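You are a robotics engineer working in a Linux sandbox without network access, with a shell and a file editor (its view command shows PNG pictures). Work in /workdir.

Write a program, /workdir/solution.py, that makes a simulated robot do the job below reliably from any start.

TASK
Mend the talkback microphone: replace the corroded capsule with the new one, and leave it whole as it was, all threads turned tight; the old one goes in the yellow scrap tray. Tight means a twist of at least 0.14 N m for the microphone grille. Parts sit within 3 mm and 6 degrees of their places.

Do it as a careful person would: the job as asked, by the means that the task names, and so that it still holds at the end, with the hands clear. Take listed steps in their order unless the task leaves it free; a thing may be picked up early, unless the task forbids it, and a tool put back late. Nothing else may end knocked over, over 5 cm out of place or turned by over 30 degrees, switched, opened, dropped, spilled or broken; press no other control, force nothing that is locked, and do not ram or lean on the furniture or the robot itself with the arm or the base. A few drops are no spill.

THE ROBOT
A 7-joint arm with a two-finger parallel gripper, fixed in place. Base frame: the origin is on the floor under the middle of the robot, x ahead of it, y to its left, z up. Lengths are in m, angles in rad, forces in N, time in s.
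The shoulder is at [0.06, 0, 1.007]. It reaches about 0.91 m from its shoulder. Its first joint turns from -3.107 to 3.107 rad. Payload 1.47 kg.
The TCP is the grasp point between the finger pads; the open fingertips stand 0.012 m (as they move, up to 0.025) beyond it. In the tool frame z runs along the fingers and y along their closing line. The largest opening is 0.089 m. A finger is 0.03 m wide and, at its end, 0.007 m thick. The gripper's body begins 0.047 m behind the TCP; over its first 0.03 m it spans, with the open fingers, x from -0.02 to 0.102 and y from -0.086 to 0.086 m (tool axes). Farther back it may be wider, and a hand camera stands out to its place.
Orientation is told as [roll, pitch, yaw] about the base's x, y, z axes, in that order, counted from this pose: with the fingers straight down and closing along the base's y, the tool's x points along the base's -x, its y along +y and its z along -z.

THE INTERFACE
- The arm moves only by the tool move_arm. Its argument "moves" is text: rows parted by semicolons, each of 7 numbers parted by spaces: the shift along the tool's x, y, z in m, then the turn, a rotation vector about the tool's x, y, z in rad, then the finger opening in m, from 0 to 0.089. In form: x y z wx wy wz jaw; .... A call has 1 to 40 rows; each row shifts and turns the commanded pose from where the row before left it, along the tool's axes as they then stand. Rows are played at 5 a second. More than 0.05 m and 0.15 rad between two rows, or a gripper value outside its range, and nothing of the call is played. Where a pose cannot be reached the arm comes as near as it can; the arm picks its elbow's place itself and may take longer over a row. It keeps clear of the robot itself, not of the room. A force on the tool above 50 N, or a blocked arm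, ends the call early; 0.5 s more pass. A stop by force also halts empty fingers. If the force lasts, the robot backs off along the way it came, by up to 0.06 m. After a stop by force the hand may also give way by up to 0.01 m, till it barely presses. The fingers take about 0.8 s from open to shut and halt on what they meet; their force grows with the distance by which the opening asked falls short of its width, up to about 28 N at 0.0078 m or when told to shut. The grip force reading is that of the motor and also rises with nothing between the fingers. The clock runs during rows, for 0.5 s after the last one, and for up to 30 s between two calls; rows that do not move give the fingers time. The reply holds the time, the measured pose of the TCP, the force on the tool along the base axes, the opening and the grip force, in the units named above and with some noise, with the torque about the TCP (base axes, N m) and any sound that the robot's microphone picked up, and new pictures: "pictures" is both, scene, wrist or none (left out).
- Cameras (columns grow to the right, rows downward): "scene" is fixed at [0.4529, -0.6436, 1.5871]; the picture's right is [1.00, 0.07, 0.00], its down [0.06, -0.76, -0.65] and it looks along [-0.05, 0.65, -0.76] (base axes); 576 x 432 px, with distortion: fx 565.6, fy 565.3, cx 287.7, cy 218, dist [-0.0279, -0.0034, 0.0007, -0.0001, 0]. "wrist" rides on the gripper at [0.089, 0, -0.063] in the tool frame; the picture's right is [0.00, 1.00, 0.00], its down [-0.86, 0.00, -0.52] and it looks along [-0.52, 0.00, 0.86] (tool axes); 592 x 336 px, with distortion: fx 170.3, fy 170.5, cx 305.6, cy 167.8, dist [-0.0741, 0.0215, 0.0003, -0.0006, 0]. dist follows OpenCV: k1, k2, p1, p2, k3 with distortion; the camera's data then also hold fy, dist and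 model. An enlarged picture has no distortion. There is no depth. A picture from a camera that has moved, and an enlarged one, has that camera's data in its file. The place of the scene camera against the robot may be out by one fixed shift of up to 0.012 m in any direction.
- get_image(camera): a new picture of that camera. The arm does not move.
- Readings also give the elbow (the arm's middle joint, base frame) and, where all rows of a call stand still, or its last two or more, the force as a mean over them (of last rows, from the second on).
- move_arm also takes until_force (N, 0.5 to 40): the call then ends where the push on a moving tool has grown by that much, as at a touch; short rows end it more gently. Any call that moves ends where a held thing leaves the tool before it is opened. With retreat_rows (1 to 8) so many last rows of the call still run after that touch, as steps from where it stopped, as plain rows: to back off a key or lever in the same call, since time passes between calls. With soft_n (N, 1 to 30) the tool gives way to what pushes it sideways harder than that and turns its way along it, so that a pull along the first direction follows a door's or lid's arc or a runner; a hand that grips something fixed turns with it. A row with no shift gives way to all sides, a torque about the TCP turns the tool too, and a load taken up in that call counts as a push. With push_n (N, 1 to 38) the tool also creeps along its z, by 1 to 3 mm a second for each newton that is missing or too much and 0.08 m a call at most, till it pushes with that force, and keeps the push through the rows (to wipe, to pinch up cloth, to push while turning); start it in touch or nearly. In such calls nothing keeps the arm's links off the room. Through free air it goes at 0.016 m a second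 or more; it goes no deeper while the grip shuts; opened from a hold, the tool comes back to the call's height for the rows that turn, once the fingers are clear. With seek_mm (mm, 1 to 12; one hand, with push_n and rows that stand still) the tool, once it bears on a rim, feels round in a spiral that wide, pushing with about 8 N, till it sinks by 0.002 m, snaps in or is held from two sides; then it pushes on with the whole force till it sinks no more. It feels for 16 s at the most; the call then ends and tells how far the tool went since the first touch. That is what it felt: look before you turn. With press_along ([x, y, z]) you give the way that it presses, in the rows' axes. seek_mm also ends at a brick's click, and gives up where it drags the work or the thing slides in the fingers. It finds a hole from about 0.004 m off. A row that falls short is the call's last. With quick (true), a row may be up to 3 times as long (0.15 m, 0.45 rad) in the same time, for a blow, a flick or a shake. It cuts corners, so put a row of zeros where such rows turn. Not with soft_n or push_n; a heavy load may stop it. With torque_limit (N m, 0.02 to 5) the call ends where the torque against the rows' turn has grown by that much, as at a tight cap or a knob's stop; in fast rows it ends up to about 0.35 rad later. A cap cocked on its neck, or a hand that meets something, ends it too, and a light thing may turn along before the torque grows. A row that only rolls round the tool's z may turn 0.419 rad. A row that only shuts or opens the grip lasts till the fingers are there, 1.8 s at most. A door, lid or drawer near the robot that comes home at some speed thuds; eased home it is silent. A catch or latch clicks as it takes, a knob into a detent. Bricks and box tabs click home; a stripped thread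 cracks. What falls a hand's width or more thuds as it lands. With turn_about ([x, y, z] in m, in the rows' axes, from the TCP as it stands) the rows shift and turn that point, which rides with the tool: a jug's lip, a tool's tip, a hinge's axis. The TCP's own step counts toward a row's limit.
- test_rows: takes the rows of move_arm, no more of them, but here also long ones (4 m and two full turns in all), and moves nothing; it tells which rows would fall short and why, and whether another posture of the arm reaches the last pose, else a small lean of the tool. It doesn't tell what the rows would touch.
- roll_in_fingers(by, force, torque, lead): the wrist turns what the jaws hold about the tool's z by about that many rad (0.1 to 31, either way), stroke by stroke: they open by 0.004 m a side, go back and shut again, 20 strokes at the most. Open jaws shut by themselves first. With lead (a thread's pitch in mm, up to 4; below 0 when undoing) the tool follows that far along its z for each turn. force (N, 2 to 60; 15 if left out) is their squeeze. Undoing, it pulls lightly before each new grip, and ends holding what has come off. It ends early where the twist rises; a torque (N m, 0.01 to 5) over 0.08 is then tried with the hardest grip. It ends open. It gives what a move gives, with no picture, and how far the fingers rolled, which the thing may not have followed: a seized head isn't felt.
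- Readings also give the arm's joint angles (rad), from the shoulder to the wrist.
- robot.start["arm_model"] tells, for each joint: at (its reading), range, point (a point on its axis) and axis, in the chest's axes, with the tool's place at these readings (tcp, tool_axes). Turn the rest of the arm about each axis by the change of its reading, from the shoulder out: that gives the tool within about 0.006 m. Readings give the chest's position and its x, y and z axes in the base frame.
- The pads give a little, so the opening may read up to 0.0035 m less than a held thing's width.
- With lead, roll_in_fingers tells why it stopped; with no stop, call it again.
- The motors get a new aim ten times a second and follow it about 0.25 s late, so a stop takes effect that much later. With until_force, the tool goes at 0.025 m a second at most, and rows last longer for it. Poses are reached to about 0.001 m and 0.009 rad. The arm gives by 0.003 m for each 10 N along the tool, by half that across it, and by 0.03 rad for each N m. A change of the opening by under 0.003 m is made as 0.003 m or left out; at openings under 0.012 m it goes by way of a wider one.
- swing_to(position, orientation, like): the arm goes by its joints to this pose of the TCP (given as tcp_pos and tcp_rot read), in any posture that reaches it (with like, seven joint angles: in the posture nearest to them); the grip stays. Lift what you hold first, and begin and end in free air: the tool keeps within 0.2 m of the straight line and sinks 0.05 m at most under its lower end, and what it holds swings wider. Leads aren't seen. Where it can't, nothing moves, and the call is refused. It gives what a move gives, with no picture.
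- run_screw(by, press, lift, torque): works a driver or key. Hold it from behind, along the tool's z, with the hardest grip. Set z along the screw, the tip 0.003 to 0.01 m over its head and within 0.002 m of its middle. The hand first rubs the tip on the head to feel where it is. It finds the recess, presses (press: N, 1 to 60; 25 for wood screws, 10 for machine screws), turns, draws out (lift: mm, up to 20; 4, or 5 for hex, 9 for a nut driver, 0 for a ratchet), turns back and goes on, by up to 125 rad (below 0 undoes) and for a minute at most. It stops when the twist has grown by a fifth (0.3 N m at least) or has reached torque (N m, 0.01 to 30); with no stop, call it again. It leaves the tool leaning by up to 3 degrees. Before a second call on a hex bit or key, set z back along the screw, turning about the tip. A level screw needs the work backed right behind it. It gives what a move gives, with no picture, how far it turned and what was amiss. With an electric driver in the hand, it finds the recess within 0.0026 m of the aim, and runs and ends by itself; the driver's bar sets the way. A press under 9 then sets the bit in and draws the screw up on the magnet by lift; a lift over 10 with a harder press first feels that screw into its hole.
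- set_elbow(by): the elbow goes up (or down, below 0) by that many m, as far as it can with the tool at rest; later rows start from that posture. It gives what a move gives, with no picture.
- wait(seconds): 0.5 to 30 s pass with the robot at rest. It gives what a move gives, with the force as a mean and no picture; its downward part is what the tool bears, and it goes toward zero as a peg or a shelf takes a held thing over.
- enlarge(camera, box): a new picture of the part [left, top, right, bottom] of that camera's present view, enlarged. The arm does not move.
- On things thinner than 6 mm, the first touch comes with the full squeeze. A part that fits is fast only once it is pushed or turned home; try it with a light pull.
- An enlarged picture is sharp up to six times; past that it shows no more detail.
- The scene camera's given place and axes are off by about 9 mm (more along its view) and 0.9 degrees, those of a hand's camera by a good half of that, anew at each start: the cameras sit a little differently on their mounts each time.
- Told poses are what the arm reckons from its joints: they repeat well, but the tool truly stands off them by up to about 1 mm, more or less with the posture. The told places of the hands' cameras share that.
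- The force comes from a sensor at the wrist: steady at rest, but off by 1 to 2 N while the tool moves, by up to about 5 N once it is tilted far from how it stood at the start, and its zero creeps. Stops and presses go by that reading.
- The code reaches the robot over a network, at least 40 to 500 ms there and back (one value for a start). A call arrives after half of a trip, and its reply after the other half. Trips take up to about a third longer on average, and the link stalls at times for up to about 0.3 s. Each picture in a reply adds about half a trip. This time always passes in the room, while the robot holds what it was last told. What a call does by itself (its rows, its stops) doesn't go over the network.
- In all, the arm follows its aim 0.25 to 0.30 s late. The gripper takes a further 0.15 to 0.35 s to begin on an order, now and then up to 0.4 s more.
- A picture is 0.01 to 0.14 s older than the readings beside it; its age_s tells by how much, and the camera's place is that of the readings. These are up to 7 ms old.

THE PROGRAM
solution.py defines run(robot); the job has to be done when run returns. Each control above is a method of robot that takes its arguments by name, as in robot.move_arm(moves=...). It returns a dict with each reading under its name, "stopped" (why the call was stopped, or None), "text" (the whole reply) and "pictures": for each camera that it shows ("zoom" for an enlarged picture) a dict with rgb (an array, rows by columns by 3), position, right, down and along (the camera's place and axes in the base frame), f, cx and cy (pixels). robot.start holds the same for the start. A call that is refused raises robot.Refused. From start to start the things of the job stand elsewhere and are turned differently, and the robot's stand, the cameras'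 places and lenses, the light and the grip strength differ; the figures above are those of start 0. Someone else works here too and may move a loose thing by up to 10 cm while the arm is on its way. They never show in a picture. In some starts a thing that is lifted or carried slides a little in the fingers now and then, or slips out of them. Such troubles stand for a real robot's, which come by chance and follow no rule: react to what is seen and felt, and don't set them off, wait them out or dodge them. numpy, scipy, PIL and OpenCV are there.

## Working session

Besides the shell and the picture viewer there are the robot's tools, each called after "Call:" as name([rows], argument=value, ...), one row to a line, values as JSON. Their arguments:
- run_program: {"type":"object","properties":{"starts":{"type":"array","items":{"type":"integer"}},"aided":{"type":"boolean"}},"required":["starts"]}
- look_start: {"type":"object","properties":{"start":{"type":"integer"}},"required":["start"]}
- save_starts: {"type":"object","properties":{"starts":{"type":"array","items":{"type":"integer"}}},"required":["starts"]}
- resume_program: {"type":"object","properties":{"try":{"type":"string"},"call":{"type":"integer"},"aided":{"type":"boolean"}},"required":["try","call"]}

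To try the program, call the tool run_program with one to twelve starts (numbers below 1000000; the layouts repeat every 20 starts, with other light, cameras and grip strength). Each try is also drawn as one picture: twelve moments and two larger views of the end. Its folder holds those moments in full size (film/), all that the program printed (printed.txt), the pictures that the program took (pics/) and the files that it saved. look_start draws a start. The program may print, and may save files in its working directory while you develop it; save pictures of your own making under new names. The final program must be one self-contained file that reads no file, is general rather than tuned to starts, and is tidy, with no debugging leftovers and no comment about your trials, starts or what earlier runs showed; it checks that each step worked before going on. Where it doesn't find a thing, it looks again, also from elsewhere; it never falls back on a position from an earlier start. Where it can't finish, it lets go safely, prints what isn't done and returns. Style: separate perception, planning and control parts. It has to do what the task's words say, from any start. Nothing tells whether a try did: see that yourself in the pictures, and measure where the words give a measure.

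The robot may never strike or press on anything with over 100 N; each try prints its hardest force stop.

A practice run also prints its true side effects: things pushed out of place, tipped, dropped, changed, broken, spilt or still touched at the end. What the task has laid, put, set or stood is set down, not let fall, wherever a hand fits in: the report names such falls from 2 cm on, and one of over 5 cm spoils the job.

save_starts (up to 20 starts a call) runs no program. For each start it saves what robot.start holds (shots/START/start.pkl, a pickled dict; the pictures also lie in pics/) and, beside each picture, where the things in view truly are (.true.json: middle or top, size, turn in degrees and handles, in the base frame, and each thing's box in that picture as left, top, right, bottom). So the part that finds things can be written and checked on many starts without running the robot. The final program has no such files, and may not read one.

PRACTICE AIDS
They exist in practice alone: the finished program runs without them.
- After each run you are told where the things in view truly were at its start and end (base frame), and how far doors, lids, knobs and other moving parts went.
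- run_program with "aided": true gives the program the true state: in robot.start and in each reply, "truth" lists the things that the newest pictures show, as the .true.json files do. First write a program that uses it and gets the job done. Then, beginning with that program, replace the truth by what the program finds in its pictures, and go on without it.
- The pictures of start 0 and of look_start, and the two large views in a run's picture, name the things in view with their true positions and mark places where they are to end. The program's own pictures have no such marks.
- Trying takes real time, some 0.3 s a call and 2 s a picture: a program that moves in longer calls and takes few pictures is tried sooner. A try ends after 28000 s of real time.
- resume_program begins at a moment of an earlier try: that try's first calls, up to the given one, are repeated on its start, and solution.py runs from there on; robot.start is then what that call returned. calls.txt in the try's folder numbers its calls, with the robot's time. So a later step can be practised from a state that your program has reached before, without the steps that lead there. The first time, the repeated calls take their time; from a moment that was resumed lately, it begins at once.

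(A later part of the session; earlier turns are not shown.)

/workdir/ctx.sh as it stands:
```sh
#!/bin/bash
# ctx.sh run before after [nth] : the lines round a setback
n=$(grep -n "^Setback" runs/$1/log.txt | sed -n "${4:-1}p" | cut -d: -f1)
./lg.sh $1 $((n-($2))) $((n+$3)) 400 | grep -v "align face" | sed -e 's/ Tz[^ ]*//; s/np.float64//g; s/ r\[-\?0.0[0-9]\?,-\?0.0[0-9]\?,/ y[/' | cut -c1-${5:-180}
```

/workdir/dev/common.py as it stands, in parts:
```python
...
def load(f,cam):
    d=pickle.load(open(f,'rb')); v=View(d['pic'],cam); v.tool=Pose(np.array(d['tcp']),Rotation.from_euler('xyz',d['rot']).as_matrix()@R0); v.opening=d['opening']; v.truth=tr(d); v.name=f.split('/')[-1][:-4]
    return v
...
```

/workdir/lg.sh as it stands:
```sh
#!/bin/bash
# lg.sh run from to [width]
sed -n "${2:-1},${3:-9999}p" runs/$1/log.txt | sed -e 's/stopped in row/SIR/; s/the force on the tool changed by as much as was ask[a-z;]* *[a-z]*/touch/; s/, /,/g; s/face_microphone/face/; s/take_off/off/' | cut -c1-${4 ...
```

View /workdir/runs/023_start304/film.png

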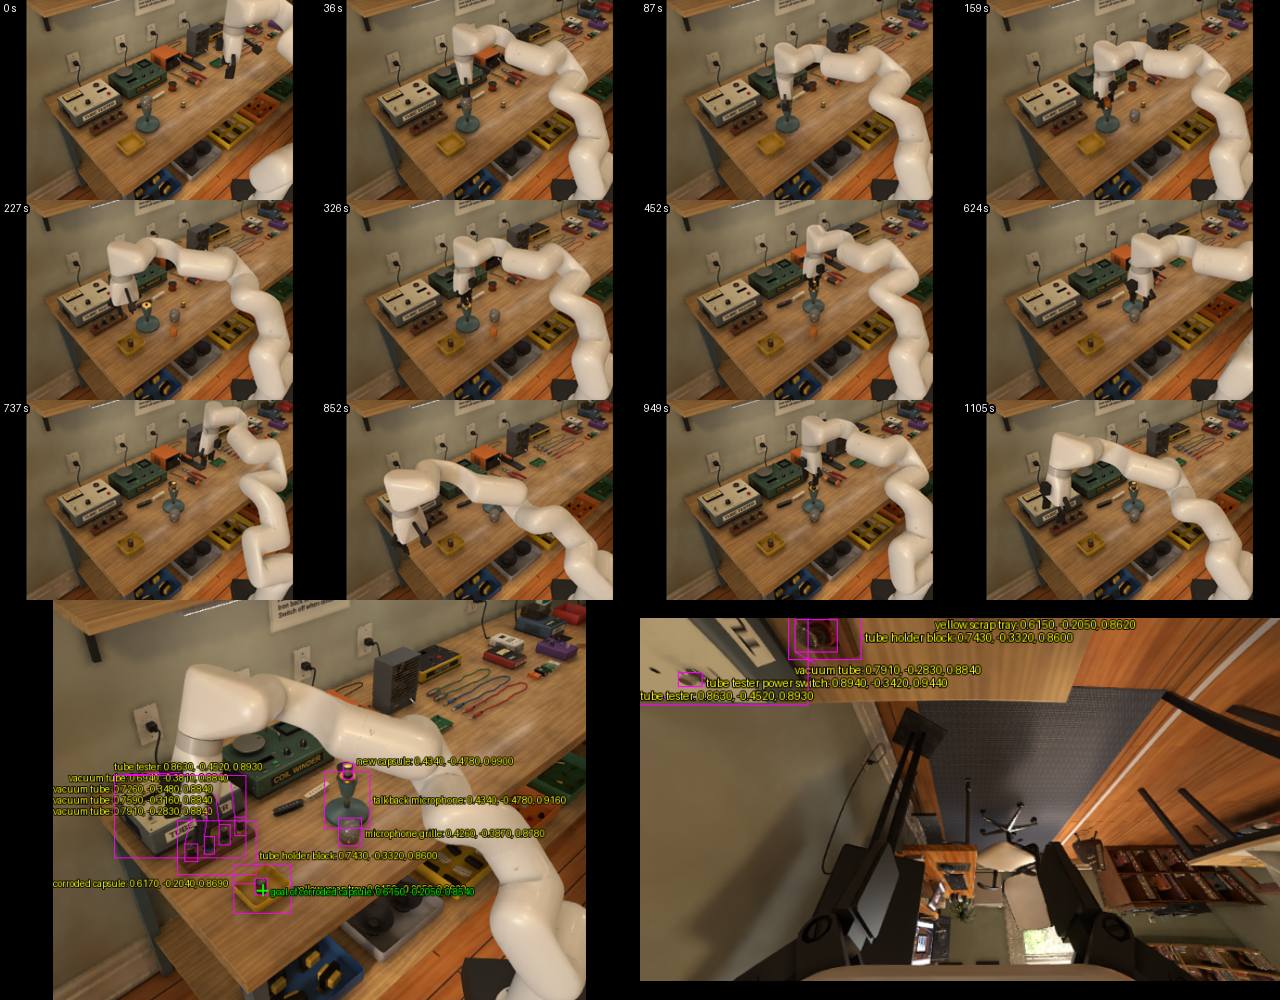

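```bash
cd /workdir && ./lg.sh 023_start304 268 312 170 | grep -v "align face" | sed -e 's/ Tz[^ ]*//; s/np.float64//g; s/ r\[-\?0.0[0-9]\?,-\?0.0[0-9]\?,/ y[/'; echo ......; ./ctx.sh 023_start304 16 34 3 190
```

```text
#184 t362 g.offer.settle.follow p[0.5572,-0.3421,1.0151] y[2.54] F[-3.7,3.1,-8.1] o0.0248 g28.0 j-0.03  
#185 t363 g.offer.settle.follow p[0.5578,-0.3422,1.0152] y[2.53] F[-3.6,3.0,-7.3] o0.0248 g28.3 j-0.02  
#186 t364 g.offer.settle.follow p[0.5577,-0.3426,1.0153] y[2.54] F[-3.0,3.7,-6.2] o0.0248 g28.2 j-0.03  
#187 t365 plug_in.g.offer.lower p[0.5574,-0.3423,1.0148] y[2.54] F[-3.3,2.5,-5.9] o0.0248 g28.2 j-0.03 ['SIR 2: touch'] 
#188 t367 plug_in.g.offer.nudge p[0.5574,-0.3429,1.0149] y[2.54] F[-1.1,2.6,-11.2] o0.0248 g27.9 j-0.03  
#189 t368 g.offer.settle.follow p[0.5525,-0.3419,1.0138] y[2.53] F[0.0,0.5,-14.4] o0.0248 g28.0 j-0.02  
#190 t369 g.offer.settle.follow p[0.5523,-0.3401,1.0141] y[2.54] F[-1.8,-0.3,-14.8] o0.0248 g28.1 j-0.03  
#191 t370 g.offer.settle.follow p[0.5538,-0.339,1.0143] y[2.54] F[0.0,1.3,-16.2] o0.0248 g27.2 j-0.03  
#192 t371 g.offer.settle.follow p[0.5534,-0.341,1.0138] y[2.53] F[0.4,-0.5,-17.4] o0.0248 g28.3 j-0.02  
#193 t372 g.offer.settle.follow p[0.5528,-0.3399,1.0141] y[2.53] F[0.3,0.2,-18.1] o0.0248 g28.4 j-0.02  
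#194 t373 plug_in.g.offer.lower p[0.5523,-0.3395,1.014] y[2.54] F[-2.5,1.5,-6.2] o0.0248 g27.8 j-0.03 ['SIR 3: touch'] 
Setback: the new capsule does not go onto the microphone.
#195 t374 clear_hand.set_jaw p[0.5524,-0.3395,1.0141] y[2.54] F[-3.7,2.0,-5.9] o0.0248 g27.6 j-0.03  
    plan ('new capsule',array([ 0.4304,-0.497 , 0.8778]),array([ 2.51,-0.  ]),'gap 0.048')
#196 t377 park.travel.rise.follow p[0.5535,-0.3404,1.0717] y[2.54] F[0.2,0.2,-19.0] o0.0248 g27.8 j-0.04  
#197 t380 clear_hand.park.travel.follow p[0.4299,-0.4964,1.0693] y[2.51] F[0.0,0.2,-18.7] o0.0248 g27.9 j-0.34  
#198 clear_hand.park.look.wide  
    sweep take_stock grille n1 0.50 [ 0.4303 -0.381   0.8504]
    sweep take_stock liner n1 0.95 [ 0.4335 -0.2819  0.8504]
    is_bare park False
    plan ('new capsule',array([ 0.4904,-0.2167, 0.8778]),array([-2.71,-0.  ]),'gap 0.044')
#199 t384 clear_hand.park.travel.follow p[0.4901,-0.2172,1.0699] y[-2.71] F[0.1,0.2,0.3] o0.0248 g28.0 j-0.90 ['heard: pop'] 
#200 clear_hand.park.look.wide  
    sweep take_stock grille n1 0.39 [ 0.4223 -0.38    0.8504]
    sweep take_stock liner n1 0.96 [ 0.4311 -0.2796  0.8504]
    is_bare park True
#201 t388 clear_hand.park.follow p[0.4909,-0.2164,0.9119] y[-2.71] F[0.3,-0.1,0.1] o0.0248 g27.7 j-0.89  
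#202 t391 clear_hand.park.set_down.lower p[0.49,-0.2168,0.8888] y[-2.71] F[0.3,0.1,1.1] o0.0248 g27.8 j-0.90 ['SIR 9: touch'] 
#203 t392 clear_hand.park.set_down.lower p[0.4899,-0.2167,0.8888] y[-2.71] F[0.1,0.0,0.9] o0.0248 g27.2 j-0.90 ['SIR 2: touch'] 
#204 t394 clear_hand.park.set_down.set_jaw p[0.4899,-0.2167,0.8888] y[-2.71] F[0.2,-0.1,0.7] o0.0355 g0.1 j-0.90  
#205 t396 park.set_down.rise.follow p[0.4897,-0.2163,1.0705] y[-2.71] F[0.4,0.1,0.1] o0.0355 g0.1 j-0.90  
#206 t398 mount.feel_crown.set_jaw p[0.4898,-0.2164,1.0706] y[-2.71] F[0.3,0.0,0.2] o0.0595 g0.3 j-0.90  
#207 t400 face.hover.travel.follow p[0.5557,-0.3408,1.0711] y[-2.85] F[0.2,0.4,0.5] o0.0595 g0.1 j-0.91  
#208 mount.feel_crown.face.close_up [270,124,341,211] 
#209 mount.feel_crown.face.wide  
    sweep face microphone n1 0.45 [ 0.4327 -0.4419  0.8503]
#210 t403 face.hover.travel.follow p[0.432,-0.4421,1.0702] y[2.37] F[0.2,0.0,0.0] o0.0595 g0.1 j-0.16  
#211 mount.feel_crown.face.close_up [267,124,340,211] 
......
#280 t520 mount.fetch.pick.set_jaw p[0.4337,-0.4771,1.0701] y[1.59] F[0.4,0.1,0.2] o0.0605 g0.1 j0.53  
#281 t523 find.visit.travel.follow p[0.4306,-0.2825,1.0705] y[3.1] F[0.4,0.3,0.4] o0.0605 g0.1 j-0.60  
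#282 visit.inspect.look_at.close_up [272,95,336,163] 
    recognise inspect liner 0.94 [ 0.4307 -0.2821  0.8696] lean 0.00 yaw 0.00
#283 fetch.pick.look.wide  
    plan ('liner',array([ 0.4307,-0.2821, 0.8766]),array([2.19,0.  ]),'gap 0.042')
#284 t525 fetch.pick.travel.follow p[0.4308,-0.2824,1.0707] y[2.18] F[0.2,0.2,0.2] o0.0605 g0.2 j0.31  
#285 t529 fetch.pick.travel.follow p[0.4305,-0.2821,0.9348] y[2.2] F[0.4,0.1,0.5] o0.0605 g0.0 j0.29  
#286 fetch.pick.look_at.close_up [266,133,341,219] 
    refine pick 1.00 [ 0.4305 -0.282   0.8696]
#287 t533 mount.fetch.pick.lower p[0.4303,-0.2821,0.8764] y[2.19] F[0.4,0.3,0.4] o0.0605 g0.1 j0.27  
#288 t534 fetch.pick.close_on.set_jaw p[0.4303,-0.2821,0.8765] y[2.19] F[0.3,0.4,0.5] o0.0348 g0.9 j0.27  
#289 t536 fetch.pick.grip_across.set_jaw p[0.4303,-0.2821,0.8765] y[2.19] F[0.3,0.4,0.5] o0.0488 g0.1 j0.27  
#290 t537 fetch.pick.grip_across.roll p[0.43,-0.2824,0.8766] y[-2.52] F[0.1,0.1,0.4] o0.0488 g0.0 j-1.29  
#291 t540 pick.grip_across.close_on.set_jaw p[0.4301,-0.2823,0.8768] y[-2.53] F[0.2,0.1,0.5] o0.0413 g1.4 j-1.29 ['SIR 2: the held thing left the tool; the commanded pose is '] 
#292 t542 pick.hold.rise.follow p[0.4302,-0.2823,0.9846] y[-2.52] F[0.2,-0.1,0.3] o0.0380 g0.8 j-1.26 ['SIR 6: the held thing left the tool; the commanded pose is '] 
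Setback: the arm was stopped (SIR 6: the held thing left the tool; the commanded pose is now the measured one).
#293 t543 clear_hand.set_jaw p[0.43,-0.2821,0.9845] y[-2.52] F[0.2,0.4,0.1] o0.0305 g0.1 j-1.26  
#294 t544 clear_hand.rise.follow p[0.4299,-0.2822,1.0702] y[-2.53] F[0.5,0.2,0.0] o0.0300 g0.0 j-1.26  
#295 t546 mount.feel_crown.set_jaw p[0.4301,-0.2819,1.0702] y[-2.53] F[0.3,0.3,0.3] o0.0600 g0.0 j-1.26  
#296 t549 face.hover.travel.follow p[0.4347,-0.4778,1.0708] y[-2.79] F[0.0,0.2,0.1] o0.0605 g0.1 j-1.34  
#297 mount.feel_crown.face.close_up [269,124,341,211] 
#298 t551 feel_crown.g.touch_top.set_jaw p[0.4348,-0.4779,1.0708] y[-2.79] F[0.2,0.2,0.0] o0.0000 g22.5 j-1.34  
#299 t555 feel_crown.g.touch_top.lower p[0.4341,-0.4773,1.0305] y[-2.79] F[0.2,0.8,1.1] o0.0000 g22.2 j-1.34 ['SIR 13: touch'] 
#300 t556 feel_crown.g.touch_top.lower p[0.4341,-0.4773,1.0305] y[-2.79] F[0.1,0.3,0.8] o0.0000 g22.1 j-1.34 ['SIR 2: touch'] 
    touch_top 1.0060 over bench 0.1557
#301 t557 mount.feel_crown.rise.follow p[0.4331,-0.4767,1.0689] y[-2.79] F[0.3,0.0,-0.3] o0.0000 g22.2 j-1.34  
#302 t559 mount.fetch.pick.set_jaw p[0.4335,-0.4768,1.0698] y[-2.79] F[0.3,0.2,0.3] o0.0600 g0.1 j-1.34  
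#303 t561 find.visit.travel.follow p[0.4295,-0.2816,1.0705] y[3.09] F[0.5,0.8,0.1] o0.0600 g0.0 j-0.59  
#304 visit.inspect.look_at.close_up [272,95,336,163] 
    recognise inspect liner 0.77 [ 0.4085 -0.2606  0.8687] lean 1.57 yaw -0.81
#305 fetch.pick.look.wide  
    plan ('liner',array([ 0.4107,-0.263 , 0.8793]),array([ 2.33,-0.35]),'gap 0.025')
#306 t565 fetch.pick.travel.follow p[0.4109,-0.2638,1.0703] r[0.0,-0.35,2.33] F[0.6,0.6,-0.3] o0.0600 g0.0 j0.11  
#307 t568 fetch.pick.travel.follow p[0.4108,-0.2615,0.9383] r[-0.0,-0.35,2.33] F[0.4,0.5,0.1] o0.0600 g0.0 j0.09  
#308 fetch.pick.look_at.close_up [265,110,346,203] 
    refine pick 0.78 [ 0.4092 -0.2624  0.8687]
#309 t572 mount.fetch.pick.lower p[0.4107,-0.2655,0.8794] r[-0.0,-0.35,2.33] F[0.5,0.2,0.1] o0.0600 g0.0 j0.06  
#310 t574 fetch.pick.close_on.set_jaw p[0.4109,-0.2656,0.8796] r[0.0,-0.35,2.33] F[0.5,0.3,0.1] o0.0355 g0.9 j0.07  
#311 t576 pick.hold.rise.follow p[0.4101,-0.2658,1.07] r[-0.0,-0.35,2.33] F[0.5,0.6,-0.1] o0.0345 g0.0 j0.10 ['heard: thud'] 
Setback: the liner is no longer in the fingers.
#312 t578 clear_hand.set_jaw p[0.4101,-0.2659,1.0704] r[-0.0,-0.35,2.33] F[0.3,0.6,0.1] o0.0293 g0.1 j0.10  
#313 t580 mount.feel_crown.set_jaw p[0.4101,-0.2659,1.0704] r[-0.0,-0.35,2.33] F[0.3,0.6,0.1] o0.0605 g0.0 j0.10  
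#314 t582 face.hover.travel.follow p[0.4341,-0.4782,1.0709] y[2.14] F[0.0,0.3,-0.1] o0.0605 g0.1 j0.00  
#315 mount.feel_crown.face.close_up [268,123,340,210] 
```

```bash
cd /workdir && ./ctx.sh 023_start315 22 32 1 190
```

```text
#86 t190 feel_crown.g.touch_top.lower p[0.5222,-0.2607,1.0297] y[2.62] F[-0.1,0.5,0.6] o0.0000 g22.1 j0.03 ['SIR 13: touch'] 
#87 t191 feel_crown.g.touch_top.lower p[0.5221,-0.2607,1.0297] y[2.62] F[-0.2,0.5,0.5] o0.0000 g22.3 j0.03 ['SIR 2: touch'] 
    touch_top 1.0052 over bench 0.1557
#88 t192 is_on.feel_crown.rise.follow p[0.5222,-0.2606,1.0686] y[2.62] F[0.0,0.3,-0.3] o0.0000 g20.5 j0.02  
Done: lift off the liner.
#89 t194 remove_capsule.off.seize.set_jaw p[0.522,-0.2605,1.0702] y[2.62] F[0.3,0.2,0.1] o0.0445 g0.0 j0.02  
#90 t195 face.hover.travel.follow p[0.5235,-0.2627,1.0691] y[2.63] F[0.1,0.3,0.3] o0.0445 g0.1 j0.01  
#91 off.seize.face.close_up [269,122,345,213] 
#92 t199 remove_capsule.off.seize.lower p[0.5228,-0.2591,1.0014] y[2.63] F[0.2,0.1,0.1] o0.0445 g0.1 j0.02  
#93 t201 off.seize.close_on.set_jaw p[0.5219,-0.2603,1.0025] y[2.63] F[-1.0,-1.2,1.2] o0.0250 g27.9 j0.01  
#94 t202 remove_capsule.off.unplug.nudge p[0.5219,-0.2603,1.0025] y[2.63] F[-0.6,-2.0,-1.7] o0.0250 g27.5 j0.02  
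#95 t204 remove_capsule.off.unplug.nudge p[0.5219,-0.2603,1.0025] y[2.63] F[0.9,-1.1,-6.8] o0.0250 g28.1 j0.02  
#96 t205 remove_capsule.off.unplug.nudge p[0.5219,-0.2603,1.0025] y[2.63] F[1.1,-0.5,-12.6] o0.0250 g27.9 j0.02  
#97 t207 remove_capsule.off.unplug.nudge p[0.5221,-0.2601,1.0105] y[2.63] F[0.2,0.2,-0.1] o0.0250 g27.7 j0.01 ['heard: pop'] 
#98 t208 remove_capsule.off.unplug.nudge p[0.522,-0.2601,1.0102] y[2.63] F[0.2,0.3,-0.2] o0.0250 g27.7 j0.01  
#99 t210 off.hold.rise.follow p[0.5218,-0.2599,1.0691] y[2.63] F[0.3,0.2,-0.6] o0.0250 g28.4 j0.01  
#100 t211 find.visit.travel.follow p[0.5841,-0.1768,1.0702] y[2.61] F[0.6,0.3,0.2] o0.0125 g0.1 j0.24 ['heard: thud','SIR 5: the held thing left the tool; the commanded pose is '] 
Setback: the arm was stopped (SIR 5: the held thing left the tool; the commanded pose is now the measured one).
#101 t212 clear_hand.set_jaw p[0.5838,-0.1769,1.0702] y[2.61] F[0.3,0.2,0.2] o0.0125 g0.1 j0.24  
#102 t214 remove_capsule.is_on.feel_crown.set_jaw p[0.5839,-0.1769,1.0702] y[2.61] F[0.3,0.2,0.1] o0.0595 g0.1 j0.24  
#103 t216 face.hover.travel.follow p[0.5228,-0.2618,1.069] y[2.39] F[0.1,0.4,0.1] o0.0595 g0.1 j0.25  
#104 is_on.feel_crown.face.close_up [270,122,345,212] 
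#105 t218 feel_crown.g.touch_top.set_jaw p[0.523,-0.2617,1.0694] y[2.39] F[0.3,0.3,0.0] o0.0000 g22.6 j0.25  
#106 t223 feel_crown.g.touch_top.lower p[0.5227,-0.2602,1.0068] y[2.39] F[-0.2,0.3,0.7] o0.0000 g22.8 j0.25 ['SIR 20: touch'] 
#107 t224 feel_crown.g.touch_top.lower p[0.5227,-0.2603,1.0068] y[2.39] F[-0.1,0.4,0.7] o0.0000 g22.3 j0.25 ['SIR 2: touch'] 
    touch_top 0.9823 over bench 0.1328
#108 t226 is_on.feel_crown.rise.follow p[0.5222,-0.26,1.0692] y[2.39] F[0.2,0.4,0.2] o0.0000 g22.8 j0.25  
Done: pull the corroded capsule.
#109 t228 find.visit.travel.follow p[0.6167,-0.1349,1.0712] y[2.6] F[0.5,0.2,0.1] o0.0000 g22.7 j0.34  
#110 visit.inspect.look_at.close_up [253,75,362,176] 
    recognise inspect scrap tray 0.86 [ 0.6161 -0.1345  0.862 ] lean 0.00 yaw 0.00
#111 t229 find.visit.travel.follow p[0.5838,-0.1769,1.0696] y[2.52] F[0.4,0.2,-0.1] o0.0000 g21.9 j0.32  
#112 visit.inspect.look_at.close_up [279,96,335,158] 
    recognise inspect corroded capsule 0.10 [ 0.5738 -0.1427  0.8615] lean 1.57 yaw 2.36
#113 t234 scrap.find.travel.follow p[0.5831,-0.1766,1.0691] y[-1.86] F[0.3,0.3,0.2] o0.0000 g21.4 j-1.55  
#114 scrap.find.look.wide  
    guesses ('corroded capsule',[(0.65,[0.811,-0.094],(1.6)),(0.57,[0.299,-0.608],(3.1)),(0.52,[0.618,-0.09],(3.1)),(0.49,[0.433,-0.081],(3.1)),(0.4,[0.613,-0.385],(3.1)),(0.37,[0.557,-0.148
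#115 t240 find.visit.travel.follow p[0.6913,-0.0775,1.0687] y[-1.16] F[0.2,0.5,-0.1] o0.0000 g22.1 j-2.00  
#116 visit.inspect.look_at.close_up [329,128,387,184] 
    recognise inspect corroded capsule 0.22 [ 0.7857 -0.0655  0.8615] lean 1.57 yaw -0.79
#117 t246 find.visit.travel.follow p[0.2905,-0.5909,1.0685] y[2.54] F[0.1,0.3,-0.7] o0.0000 g22.1 j-0.64  
#118 visit.inspect.look_at.close_up [285,86,343,148] 
    recognise inspect corroded capsule 0.20 [ 0.2941 -0.6082  0.8615] lean 1.57 yaw 2.54
#119 t252 scrap.find.travel.follow p[0.5818,-0.1762,1.0687] y[1.22] F[0.1,0.4,0.3] o0.0000 g22.2 j1.59  
#120 scrap.find.look.wide  
```

```bash
cd /workdir && echo 308; ./ctx.sh 023_start308 7 12 1 170; echo 308b; ./ctx.sh 023_start308 16 8 2 170; echo 313; ./ctx.sh 023_start313 9 9 1 170; echo 314; ./ctx.sh 023_start314 9 9 1 170
```

```text
308
#49 t102 off.unscrew.regrip.set_jaw p[0.5599,-0.3253,0.9967] y[-0.81] F[-0.2,-0.0,0.0] o0.0686 g0.0 j-2.37  
#50 t105 off.unscrew.regrip.roll p[0.5599,-0.3254,0.9962] y[0.46] F[0.3,0.2,0.5] o0.0686 g0.1 j2.40  
#51 t106 off.unscrew.regrip.follow p[0.5597,-0.3253,0.9964] y[0.46] F[0.1,0.0,0.1] o0.0686 g0.0 j2.39  
#52 t107 unscrew.regrip.close_on.set_jaw p[0.5597,-0.3252,0.997] y[0.46] F[-0.2,0.4,1.0] o0.0531 g25.0 j2.39  
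#53 t115 strip.off.unscrew.roll p[0.5592,-0.3255,0.9983] y[-0.78] F[0.2,0.1,0.7] o0.0531 g25.5 j-2.39  
#54 t117 off.unscrew.follows_pull.nudge p[0.5592,-0.3252,1.0011] y[-0.79] F[-0.2,-0.1,-0.5] o0.0531 g25.3 j-2.39  
#55 t118 off.hold.rise.follow p[0.559,-0.3255,1.0695] y[-0.79] F[0.0,0.2,-0.3] o0.0528 g0.2 j-2.46  
Setback: the grille is no longer in the fingers.
#56 t119 clear_hand.set_jaw p[0.559,-0.3255,1.0693] y[-0.79] F[0.0,0.1,-0.6] o0.0528 g25.3 j-2.46  
    plan ('grille',array([ 0.3549,-0.4259, 0.8724]),array([2.78,0.  ]),'gap 0.045')
#57 t124 clear_hand.park.travel.follow p[0.3562,-0.4271,1.0695] y[2.78] F[0.5,0.2,-0.1] o0.0525 g25.3 j-0.14  
#58 clear_hand.park.look.wide  
    sweep take_stock new capsule n1 0.81 [ 0.4454 -0.4016  0.8486]
    is_bare park True
#59 t128 clear_hand.park.follow p[0.3548,-0.4261,0.9067] y[2.77] F[-0.3,0.1,-0.3] o0.0525 g25.4 j-0.02  
#60 t130 clear_hand.park.set_down.lower p[0.3554,-0.4253,0.9008] y[2.77] F[-0.3,0.2,0.5] o0.0525 g26.0 j-0.02 ['SIR 4: touch'] 
#61 t130 clear_hand.park.set_down.lower p[0.3554,-0.4252,0.9007] y[2.78] F[-0.1,0.2,0.3] o0.0525 g25.7 j-0.02 ['SIR 2: touch'] 
#62 t133 park.set_down.rise.follow p[0.3559,-0.4259,1.0693] y[2.78] F[0.2,0.2,-0.2] o0.0525 g26.1 j-0.15  
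    plan ('grille',array([ 0.4349,-0.4909, 0.8724]),array([2.22,0.  ]),'gap 0.043')
#63 t135 clear_hand.park.travel.follow p[0.4353,-0.4912,1.0683] y[2.22] F[0.0,0.5,-0.6] o0.0525 g25.4 j0.32  
308b
#120 visit.inspect.look_at.close_up [238,59,347,162] 
    recognise inspect scrap tray 0.88 [ 0.6867 -0.2042  0.8611] lean 0.00 yaw 0.00
    plan ('corroded capsule',array([ 0.6833,-0.2017, 0.8826]),array([2.53,0.35]),'gap 0.010')
#121 t232 remove_capsule.discard.travel.follow p[0.6832,-0.201,1.0692] r[0.0,0.35,2.53] F[0.1,-0.2,-0.3] o0.0248 g28.0 j0.76  
#122 t236 remove_capsule.discard.travel.follow p[0.684,-0.2023,0.9419] r[0.0,0.35,2.52] F[0.2,-0.1,-0.2] o0.0248 g27.6 j0.91  
#123 discard.inspect.look_at.close_up [235,124,383,258] 
    recognise inspect scrap tray 0.61 [ 0.6981 -0.216   0.8611] lean 0.00 yaw 0.00
#124 t238 visit.travel.rise.follow p[0.6832,-0.202,1.0685] r[0.0,0.35,2.52] F[0.2,0.2,-0.3] o0.0248 g28.0 j0.77  
#125 t239 find.visit.travel.follow p[0.6643,-0.2038,1.069] y[2.22] F[0.3,0.0,-0.4] o0.0248 g28.0 j0.85  
#126 visit.inspect.look_at.close_up [237,57,347,160] 
    recognise inspect scrap tray 0.88 [ 0.6865 -0.2051  0.8611] lean 0.00 yaw 0.00
    plan ('corroded capsule',array([ 0.6831,-0.2027, 0.8826]),array([2.53,0.35]),'gap 0.010')
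#127 t242 remove_capsule.discard.travel.follow p[0.683,-0.2032,1.0696] r[-0.0,0.35,2.52] F[0.5,0.4,0.2] o0.0248 g28.2 j0.77  
#128 t245 remove_capsule.discard.travel.follow p[0.6833,-0.2031,0.941] r[-0.0,0.35,2.52] F[0.3,-0.2,-0.6] o0.0248 g27.8 j0.90  
#129 discard.inspect.look_at.close_up [235,124,384,258] 
    recognise inspect scrap tray 0.60 [ 0.6997 -0.2144  0.8611] lean 0.00 yaw 0.00
Setback: the corroded capsule could not be set down in the tray.
#130 t246 clear_hand.set_jaw p[0.6833,-0.2032,0.9413] r[-0.0,0.35,2.52] F[0.2,-0.2,-0.4] o0.0248 g27.9 j0.90  
    plan ('corroded capsule',array([ 0.3299,-0.5159, 0.8762]),array([ 2.05,-0.01]),'gap 0.047')
#131 t249 park.travel.rise.follow p[0.6839,-0.2031,1.0683] r[-0.0,0.35,2.52] F[0.2,0.0,-0.3] o0.0248 g27.6 j0.76  
#132 t253 clear_hand.park.travel.follow p[0.3298,-0.5153,1.0705] y[2.05] F[-0.1,-0.4,-0.1] o0.0248 g27.6 j0.38  
#133 clear_hand.park.look.wide  
    sweep take_stock grille n1 0.89 [ 0.4383 -0.4919  0.8488]
    sweep take_stock liner n1 0.94 [ 0.4314 -0.3241  0.8486]
    sweep take_stock new capsule n1 0.48 [ 0.4466 -0.403   0.8486]
313
#193 t403 slip_on.g.offer.lower p[0.4854,-0.334,1.0352] y[2.47] F[-0.3,-0.3,0.0] o0.0340 g0.6 j-0.05  
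#194 t405 g.offer.settle.follow p[0.4846,-0.3334,1.0357] y[2.48] F[-0.1,-0.2,-0.3] o0.0337 g1.3 j-0.06  
#195 t406 g.offer.settle.follow p[0.4854,-0.3341,1.0348] y[2.47] F[-0.5,-0.5,0.0] o0.0340 g0.9 j-0.05  
#196 t407 g.offer.settle.follow p[0.4852,-0.3334,1.0351] y[2.47] F[-0.8,-0.3,0.0] o0.0337 g1.0 j-0.05  
#197 t408 g.offer.settle.follow p[0.4849,-0.3338,1.035] y[2.48] F[-0.5,0.0,-0.1] o0.0340 g1.3 j-0.06  
#198 t410 slip_on.g.offer.lower p[0.4848,-0.3338,1.022] y[2.47] F[-0.6,-0.4,0.0] o0.0360 g5.0 j-0.05 ['SIR 4: the held thing left the tool; the commanded pose is '] 
Setback: the part slipped in the fingers.
#199 t411 clear_hand.set_jaw p[0.485,-0.3338,1.0217] y[2.47] F[-0.6,-0.4,0.0] o0.0364 g26.6 j-0.05  
    plan ('liner',array([ 0.2801,-0.4273, 0.8755]),array([2.35,0.  ]),'gap 0.040')
#200 t412 park.travel.rise.follow p[0.4842,-0.3339,1.0701] y[2.47] F[-0.3,-0.7,-0.1] o0.0364 g27.2 j-0.05  
#201 t415 clear_hand.park.travel.follow p[0.2804,-0.4271,1.0698] y[2.34] F[-0.4,-0.1,0.2] o0.0364 g27.3 j-0.29  
#202 clear_hand.park.look.wide  
    sweep take_stock grille n1 0.90 [ 0.3863 -0.4257  0.8497]
    is_bare park True
#203 t420 clear_hand.park.follow p[0.2806,-0.4278,0.9113] y[2.34] F[-0.3,-0.3,-0.2] o0.0364 g26.9 j-0.35  
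#204 t423 clear_hand.park.set_down.lower p[0.2807,-0.4277,0.8758] y[2.35] F[-0.1,-0.5,0.3] o0.0364 g27.0 j-0.39 ['SIR 12: touch'] 
314
#196 g.offer.face.close_up [268,122,342,212] 
#197 t411 slip_on.g.offer.lower p[0.5857,-0.2045,1.0362] y[2.77] F[0.3,0.1,0.0] o0.0344 g1.0 j0.01  
#198 t412 g.offer.settle.follow p[0.5858,-0.2047,1.0354] y[2.77] F[0.0,0.2,0.3] o0.0349 g2.0 j0.01  
#199 t414 slip_on.g.offer.lower p[0.5851,-0.2053,1.0207] y[2.77] F[0.3,0.2,0.3] o0.0351 g4.0 j0.00 ['SIR 5: the held thing left the tool; the commanded pose is '] 
Setback: the part slipped in the fingers.
#200 t416 clear_hand.set_jaw p[0.5849,-0.2053,1.0209] y[2.77] F[0.3,-0.1,0.1] o0.0356 g15.7 j0.00  
    plan ('liner',array([ 0.4558,-0.2502, 0.875 ]),array([2.58,0.  ]),'gap 0.044')
#201 t417 park.travel.rise.follow p[0.585,-0.2055,1.0687] y[2.77] F[0.5,0.4,-0.3] o0.0356 g15.9 j0.00  
#202 t419 clear_hand.park.travel.follow p[0.4557,-0.2503,1.069] y[2.58] F[0.5,0.2,-0.6] o0.0356 g15.3 j-0.00  
#203 clear_hand.park.look.wide  
    sweep take_stock grille n1 0.87 [ 0.5447 -0.3397  0.8491]
    is_bare park True
#204 t424 clear_hand.park.follow p[0.4572,-0.2505,0.9097] y[2.58] F[0.5,0.2,-0.1] o0.0356 g15.5 j-0.01  
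#205 t426 clear_hand.park.set_down.lower p[0.456,-0.2499,0.883] y[2.57] F[0.0,0.6,0.4] o0.0356 g15.7 j-0.00 ['SIR 10: touch'] 
```

```bash
cd /workdir && echo 310; ./ctx.sh 023_start310 44 16 1 150 | grep -v "settle.follow"; grep -h "offer " runs/023_*/log.txt | awk '{print $2,$3,$4,$5,$6,$7,$8,$9,$10}' | sort | head -60
```

```text
310
#231 t441 screw_on.g.offer.lower p[0.5303,-0.353,1.0407] y[-1.34] F[0.1,0.2,-0.7] o0.0526 g25.9 j-2.41  
#236 t447 screw_on.g.offer.lower p[0.531,-0.3523,1.0191] y[-1.34] F[-0.8,2.4,0.0] o0.0526 g25.7 j-2.41 ['SIR 7: touch'] 
#237 t448 screw_on.g.offer.lower p[0.531,-0.3523,1.0191] y[-1.34] F[-0.8,2.7,0.2] o0.0526 g25.5 j-2.41 ['SIR 2: touch'] 
#238 t450 screw_on.g.offer.nudge p[0.5308,-0.3537,1.0244] y[-1.34] F[-0.1,0.6,-2.2] o0.0526 g25.8 j-2.41  
#244 t457 screw_on.g.offer.lower p[0.531,-0.3523,1.0192] y[-1.34] F[0.1,-0.3,0.1] o0.0526 g25.5 j-2.41 ['SIR 3: touch'] 
#245 t458 screw_on.g.offer.lower p[0.531,-0.3522,1.0192] y[-1.34] F[0.1,-0.2,0.2] o0.0526 g25.9 j-2.41 ['SIR 2: touch'] 
#246 t460 screw_on.g.offer.nudge p[0.5299,-0.3519,1.0243] y[-1.34] F[0.4,-0.4,-2.2] o0.0526 g25.6 j-2.41  
#252 t467 screw_on.g.offer.lower p[0.5312,-0.3526,1.0193] y[-1.34] F[-0.3,2.0,0.0] o0.0526 g26.2 j-2.41 ['SIR 3: touch'] 
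#253 t468 screw_on.g.offer.lower p[0.5311,-0.3525,1.0192] y[-1.34] F[-0.5,2.7,0.5] o0.0526 g26.0 j-2.41 ['SIR 2: touch'] 
#254 t469 screw_on.g.offer.nudge p[0.5307,-0.3536,1.0244] y[-1.34] F[0.0,0.6,-2.3] o0.0526 g26.0 j-2.41  
#257 t473 screw_on.g.offer.lower p[0.5314,-0.3524,1.0202] y[-1.34] F[-2.8,1.1,0.8] o0.0526 g25.7 j-2.40 ['SIR 3: touch'] 
#258 t474 screw_on.g.offer.lower p[0.5313,-0.3524,1.0202] y[-1.34] F[-0.6,-0.2,0.0] o0.0526 g25.4 j-2.40 ['SIR 2: touch'] 
#259 t476 screw_on.g.offer.nudge p[0.5321,-0.3533,1.0252] y[-1.34] F[-0.7,0.3,-2.2] o0.0526 g25.6 j-2.41  
#262 t479 screw_on.g.offer.lower p[0.5303,-0.3525,1.0214] y[-1.34] F[0.0,0.3,0.1] o0.0526 g25.8 j-2.41 ['SIR 3: touch'] 
#263 t480 screw_on.g.offer.lower p[0.5303,-0.3525,1.0214] y[-1.34] F[-0.1,0.3,0.2] o0.0526 g25.5 j-2.41 ['SIR 2: touch'] 
#264 t482 screw_on.g.offer.nudge p[0.53,-0.3539,1.0267] y[-1.34] F[-0.0,0.4,-2.3] o0.0526 g26.0 j-2.41  
#268 t486 screw_on.g.offer.lower p[0.5307,-0.3506,1.0237] y[-1.34] F[-0.5,0.4,0.1] o0.0526 g26.3 j-2.41 ['SIR 3: touch'] 
#269 t488 screw_on.g.offer.lower p[0.5308,-0.3506,1.0237] y[-1.34] F[-0.3,0.4,0.5] o0.0526 g26.0 j-2.41 ['SIR 2: touch'] 
#270 t489 screw_on.g.offer.nudge p[0.5307,-0.3507,1.0286] y[-1.34] F[-0.2,-0.0,-0.8] o0.0526 g25.4 j-2.41  
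#273 t493 screw_on.g.offer.lower p[0.5315,-0.355,1.0235] y[-1.34] F[-0.3,0.3,-0.2] o0.0526 g25.8 j-2.41 ['SIR 3: touch'] 
#274 t494 screw_on.g.offer.lower p[0.5315,-0.355,1.0235] y[-1.34] F[-0.4,0.2,0.1] o0.0526 g26.1 j-2.42 ['SIR 2: touch'] 
Setback: the grille does not go onto the microphone.
#275 t495 clear_hand.set_jaw p[0.5315,-0.355,1.0235] y[-1.34] F[-0.4,0.2,-0.2] o0.0526 g25.6 j-2.42  
    plan ('grille',array([ 0.4307,-0.4491, 0.8726]),array([-3.12, 0.  ]),'gap 0.043')
#276 t496 park.travel.rise.follow p[0.5319,-0.3549,1.0681] y[-1.34] F[-0.4,-0.5,-0.9] o0.0526 g25.9 j-2.42  
#277 t500 clear_hand.park.travel.follow p[0.4309,-0.4492,1.0703] y[-3.12] F[-0.2,0.0,-0.8] o0.0526 g25.6 j-0.93  
#278 clear_hand.park.look.wide  
    is_bare park True
#279 t505 clear_hand.park.follow p[0.4303,-0.449,0.908] y[-3.12] F[0.0,0.2,-0.6] o0.0526 g25.6 j-0.95  
#280 t506 clear_hand.park.set_down.lower p[0.4306,-0.449,0.8989] y[-3.12] F[-0.3,0.3,0.3] o0.0526 g25.9 j-0.95 ['SIR 5: touch'] 
#281 t507 clear_hand.park.set_down.lower p[0.4306,-0.449,0.8989] y[-3.12] F[0.1,0.3,0.0] o0.0526 g25.6 j-0.95 ['SIR 2: touch'] 
#282 t509 clear_hand.park.set_down.set_jaw p[0.4306,-0.449,0.8989] y[-3.12] F[-0.1,-0.0,-0.2] o0.0659 g0.0 j-0.95  
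#283 t512 park.set_down.rise.follow p[0.4308,-0.4497,1.0678] y[-3.12] F[0.0,-0.1,-0.4] o0.0659 g0.0 j-0.94  
#284 t513 mount.feel_crown.set_jaw p[0.4309,-0.4498,1.0691] y[-3.12] F[-0.3,0.0,-0.4] o0.0601 g0.0 j-0.94  
#285 t515 face.hover.travel.follow p[0.5308,-0.3541,1.0688] y[-2.85] F[-0.2,-0.2,-0.3] o0.0601 g0.1 j-0.95  
#286 mount.feel_crown.face.close_up [270,118,343,205] 
grille left 0.0045 grip [-0.0002 0. 0.0233]  
grille left 0.0046 grip [ 0.0003 -0.0001 0.0237] 
grille left 0.0046 grip [ 0.0005 -0.0001 0.0241] 
grille left 0.0046 grip [ 0.0006 -0.0001 0.0234] 
grille left 0.0046 grip [-0. -0.0001 0.024 ] 
grille left 0.0047 grip [-0. 0. 0.0235]  
grille left 0.0047 grip [-0.0004 -0.0001 0.0238]  
grille left 0.0047 grip [0.0007 0.0003 0.0235]  
grille left 0.0048 grip [-0.0003 -0.0001 0.0235]  
grille left 0.0052 grip [0.0001 0. 0.024 ] 
grille left 0.0111 grip [ 0.0003 -0.0001 0.0235] 
liner left -0.0001 grip [-0. 0. 0.0264]  
liner left -0.0001 grip [-0.0004 0. 0.0263]  
liner left -0.0002 grip [-0.0004 -0. 0.0262]  
liner left -0.0002 grip [0.0001 0. 0.0257]  
liner left -0.0007 grip [-0.0003 0. 0.0264]  
liner left 0.0000 grip [-0.0008 0. 0.0277]  
liner left 0.0004 grip [-0.0001 0.0001 0.0275]  
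liner left 0.0006 grip [-0.0001 -0.0001 0.0257]  
liner left 0.0031 grip [ 0.0001 -0.0001 0.026 ]
liner left 0.0108 grip [-0. 0. 0.0278]  
liner left 0.0114 grip [ 0.0003 -0.0001 0.0256] 
new capsule left 0.0012 grip [0.0001 0. 0.0279] 
new capsule left 0.0014 grip [ 0.0001 -0. 0.0278]
new capsule left 0.0014 grip [-0.0003 0. 0.029 ]
new capsule left 0.0015 grip [-0.0003 0. 0.0277] 
new capsule left 0.0015 grip [0.0003 0. 0.0273] 
new capsule left 0.0016 grip [-0. -0.0001 0.0277] 
new capsule left 0.0017 grip [ 0.0001 -0.0001 0.0279]
new capsule left 0.0017 grip [0.0004 0. 0.0275] 
new capsule left 0.0019 grip [0.0001 0. 0.0279] 
new capsule left 0.0025 grip [ 0.0002 -0. 0.0284]
new capsule left 0.0053 grip [ 0.0001 -0. 0.0291]
new capsule left 0.0056 grip [0.0007 0.0001 0.0274] 
```

```bash
cd /workdir && ls runs/023_start304/*.pkl | head -60 | xargs -n1 basename | tr '\n' ' '; cat dev/common.py; cat dev/ed.py; cat > tmp/show.py <<'E'
import sys,pickle,glob,numpy as np,cv2
ims=[]
for a in sys.argv[2:]:
    run,n=a.split(':')
    f=glob.glob('/workdir/runs/%s/%03d_*.pkl'%(run,int(n)))[0]
    d=pickle.load(open(f,'rb')); im=np.array(d['pic']['rgb'],np.uint8)
    s=340/im.shape[0]; im=cv2.resize(im,None,fx=s,fy=s,interpolation=cv2.INTER_CUBIC)
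    im=np.ascontiguousarray(im[:340]); cv2.putText(im,a[-8:],(3,14),0,0.5,(255,255,255),1); ims.append(im)
rows=[[]];w=0
for im in ims:
    if w+im.shape[1]>1500: rows.append([]); w=0
    rows[-1].append(im); w+=im.shape[1]
W=max(sum(i.shape[1] for i in r) for r in rows)
out=np.vstack([np.pad(np.hstack(r),((0,0),(0,W-sum(i.shape[1] for i in r)),(0,0))) for r in rows])
cv2.imwrite('/workdir/tmp/'+sys.argv[1]+'.png',out[...,::-1])
E
python3 tmp/show.py a 023_start304:152 023_start304:200 023_start313:192 023_start314:196 023_start308:58 023_start310:278 023_start308:123
```

```text
004_survey.pkl 006_survey.pkl 013_survey.pkl 014_survey.pkl 016_survey.pkl 017_survey.pkl 019_survey.pkl 020_survey.pkl 022_survey.pkl 023_survey.pkl 024_survey.pkl 028_face_microphone.pkl 056_look.pkl 064_face_microphone.pkl 071_face_microphone.pkl 076_look.pkl 084_face_microphone.pkl 091_face_microphone.pkl 101_inspect.pkl 104_inspect.pkl 110_inspect.pkl 113_face_microphone.pkl 120_inspect.pkl 121_look.pkl 124_pick.pkl 129_face_microphone.pkl 136_inspect.pkl 138_look.pkl 140_inspect.pkl 141_look.pkl 144_pick.pkl 152_face_microphone.pkl 198_look.pkl 200_look.pkl 208_face_microphone.pkl 209_face_microphone.pkl 211_face_microphone.pkl 212_face_microphone.pkl 214_face_microphone.pkl 216_face_microphone.pkl 223_inspect.pkl 224_look.pkl 227_pick.pkl 235_face_microphone.pkl 248_face_microphone.pkl 254_face_microphone.pkl 263_face_microphone.pkl 275_face_microphone.pkl 282_inspect.pkl 283_look.pkl 286_pick.pkl 297_face_microphone.pkl 304_inspect.pkl 305_look.pkl 308_pick.pkl 315_face_microphone.pkl 322_inspect.pkl 324_look.pkl 326_inspect.pkl 328_inspect.pkl import sys,glob,pickle,json,os
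D=os.path.dirname(os.path.abspath(__file__))
for f in sorted(glob.glob(D+'/p[0-9]_*.py')): exec(compile(open(f).read(),f,'exec'))
np.set_printoptions(precision=4,suppress=True,linewidth=170)
KEYS={'talkback microphone':'mic','microphone grille':'gri','foam liner':'foam','new capsule':'new','corroded capsule':'old','yellow scrap tray':'tray'}
R0=np.diag([-1.,1.,-1.])
def tr(d): return {KEYS[x['name']]:np.array(x.get('centre',x.get('top'))) for x in d['truth'] if x['name'] in KEYS}
def load(f,cam):
    d=pickle.load(open(f,'rb')); v=View(d['pic'],cam); v.tool=Pose(np.array(d['tcp']),Rotation.from_euler('xyz',d['rot']).as_matrix()@R0); v.opening=d['opening']; v.truth=tr(d); v.name=f.split('/')[-1][:-4]
    return v
def woodref(views,m):
    a=np.arange(60)*2*np.pi/60
    P=np.concatenate([np.stack([m[0]+r*np.cos(a),m[1]+r*np.sin(a),np.full(60,0.85)],1) for r in (0.075,0.09,0.105)])
    return np.median(np.concatenate([sample(v.rgb,v.project(P))[v.shows(v.project(P))] for v in views]),0)
def draw(v,items,k=1,crop=None,mask=True):
    im=v.rgb[:,:,::-1].astype(np.uint8).copy()
    if mask:
        cs,_=cv2.findContours(v.hidden,cv2.RETR_LIST,cv2.CHAIN_APPROX_NONE); cv2.drawContours(im,cs,-1,(255,0,255),1)
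    im=cv2.resize(im,None,fx=k,fy=k,interpolation=cv2.INTER_CUBIC)
    for s,p in items:
        e=outline(s,p,v)
        for q in (e.pixels+0.5)*k-0.5: cv2.circle(im,tuple((q*16).round().astype(int)),14,(0,255,0),-1,cv2.LINE_AA,4)
    if crop: im=im[crop[1]*k:crop[3]*k,crop[0]*k:crop[2]*k]
    return im
def sheet(ims,cols,out):
    h=max(i.shape[0] for i in ims); w=max(i.shape[1] for i in ims); rows=(len(ims)+cols-1)//cols
    S=np.zeros((rows*h,cols*w,3),np.uint8)
    for k,im in enumerate(ims): S[k//cols*h:k//cols*h+im.shape[0],k%cols*w:k%cols*w+im.shape[1]]=im
    cv2.imwrite(out,S)
def calib(run):
    cam=Camera()
    sv=[load(f,cam) for f in sorted(glob.glob(run+'/*survey.pkl'))]; zs=[load(f,cam) for f in sorted(glob.glob(run+'/*_mic.pkl'))]
    m=sv[0].truth['mic']; cam.wood=woodref(sv,m)
    f=align(WHOLE,upright(at_height(m,0.85)),zs,[0.01,0.01,0,0,0,0],reach=0.008,mount_slack=[0.005]*3+[0.01]*3)
    for v in zs+sv: v.hide_fingers(v.tool,v.opening)
    return cam,f,sv,zs
def hull(solid,pose): return pose.place(solid.corners[:,::6])
def sub(path, old, new):
    path='/workdir/dev/'+{'h':'p0_head.py','t':'p1_things.py','s':'p2_see.py','p':'p3_plan.py','c':'p4_control.py','j':'p5_job.py'}.get(path,path)
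    s=open(path).read(); assert s.count(old)==1,(path,old,s.count(old)); open(path,'w').write(s.replace(old,new))
def between(path,a,b,new):
    path='/workdir/dev/'+{'h':'p0_head.py','t':'p1_things.py','s':'p2_see.py','p':'p3_plan.py','c':'p4_control.py','j':'p5_job.py'}.get(path,path)
    s=open(path).read(); assert s.count(a)==1,(a,s.count(a)); i=s.index(a); k=s.index(b,i+1) if b else len(s); open(path,'w').write(s[:i]+new+s[k:])
```

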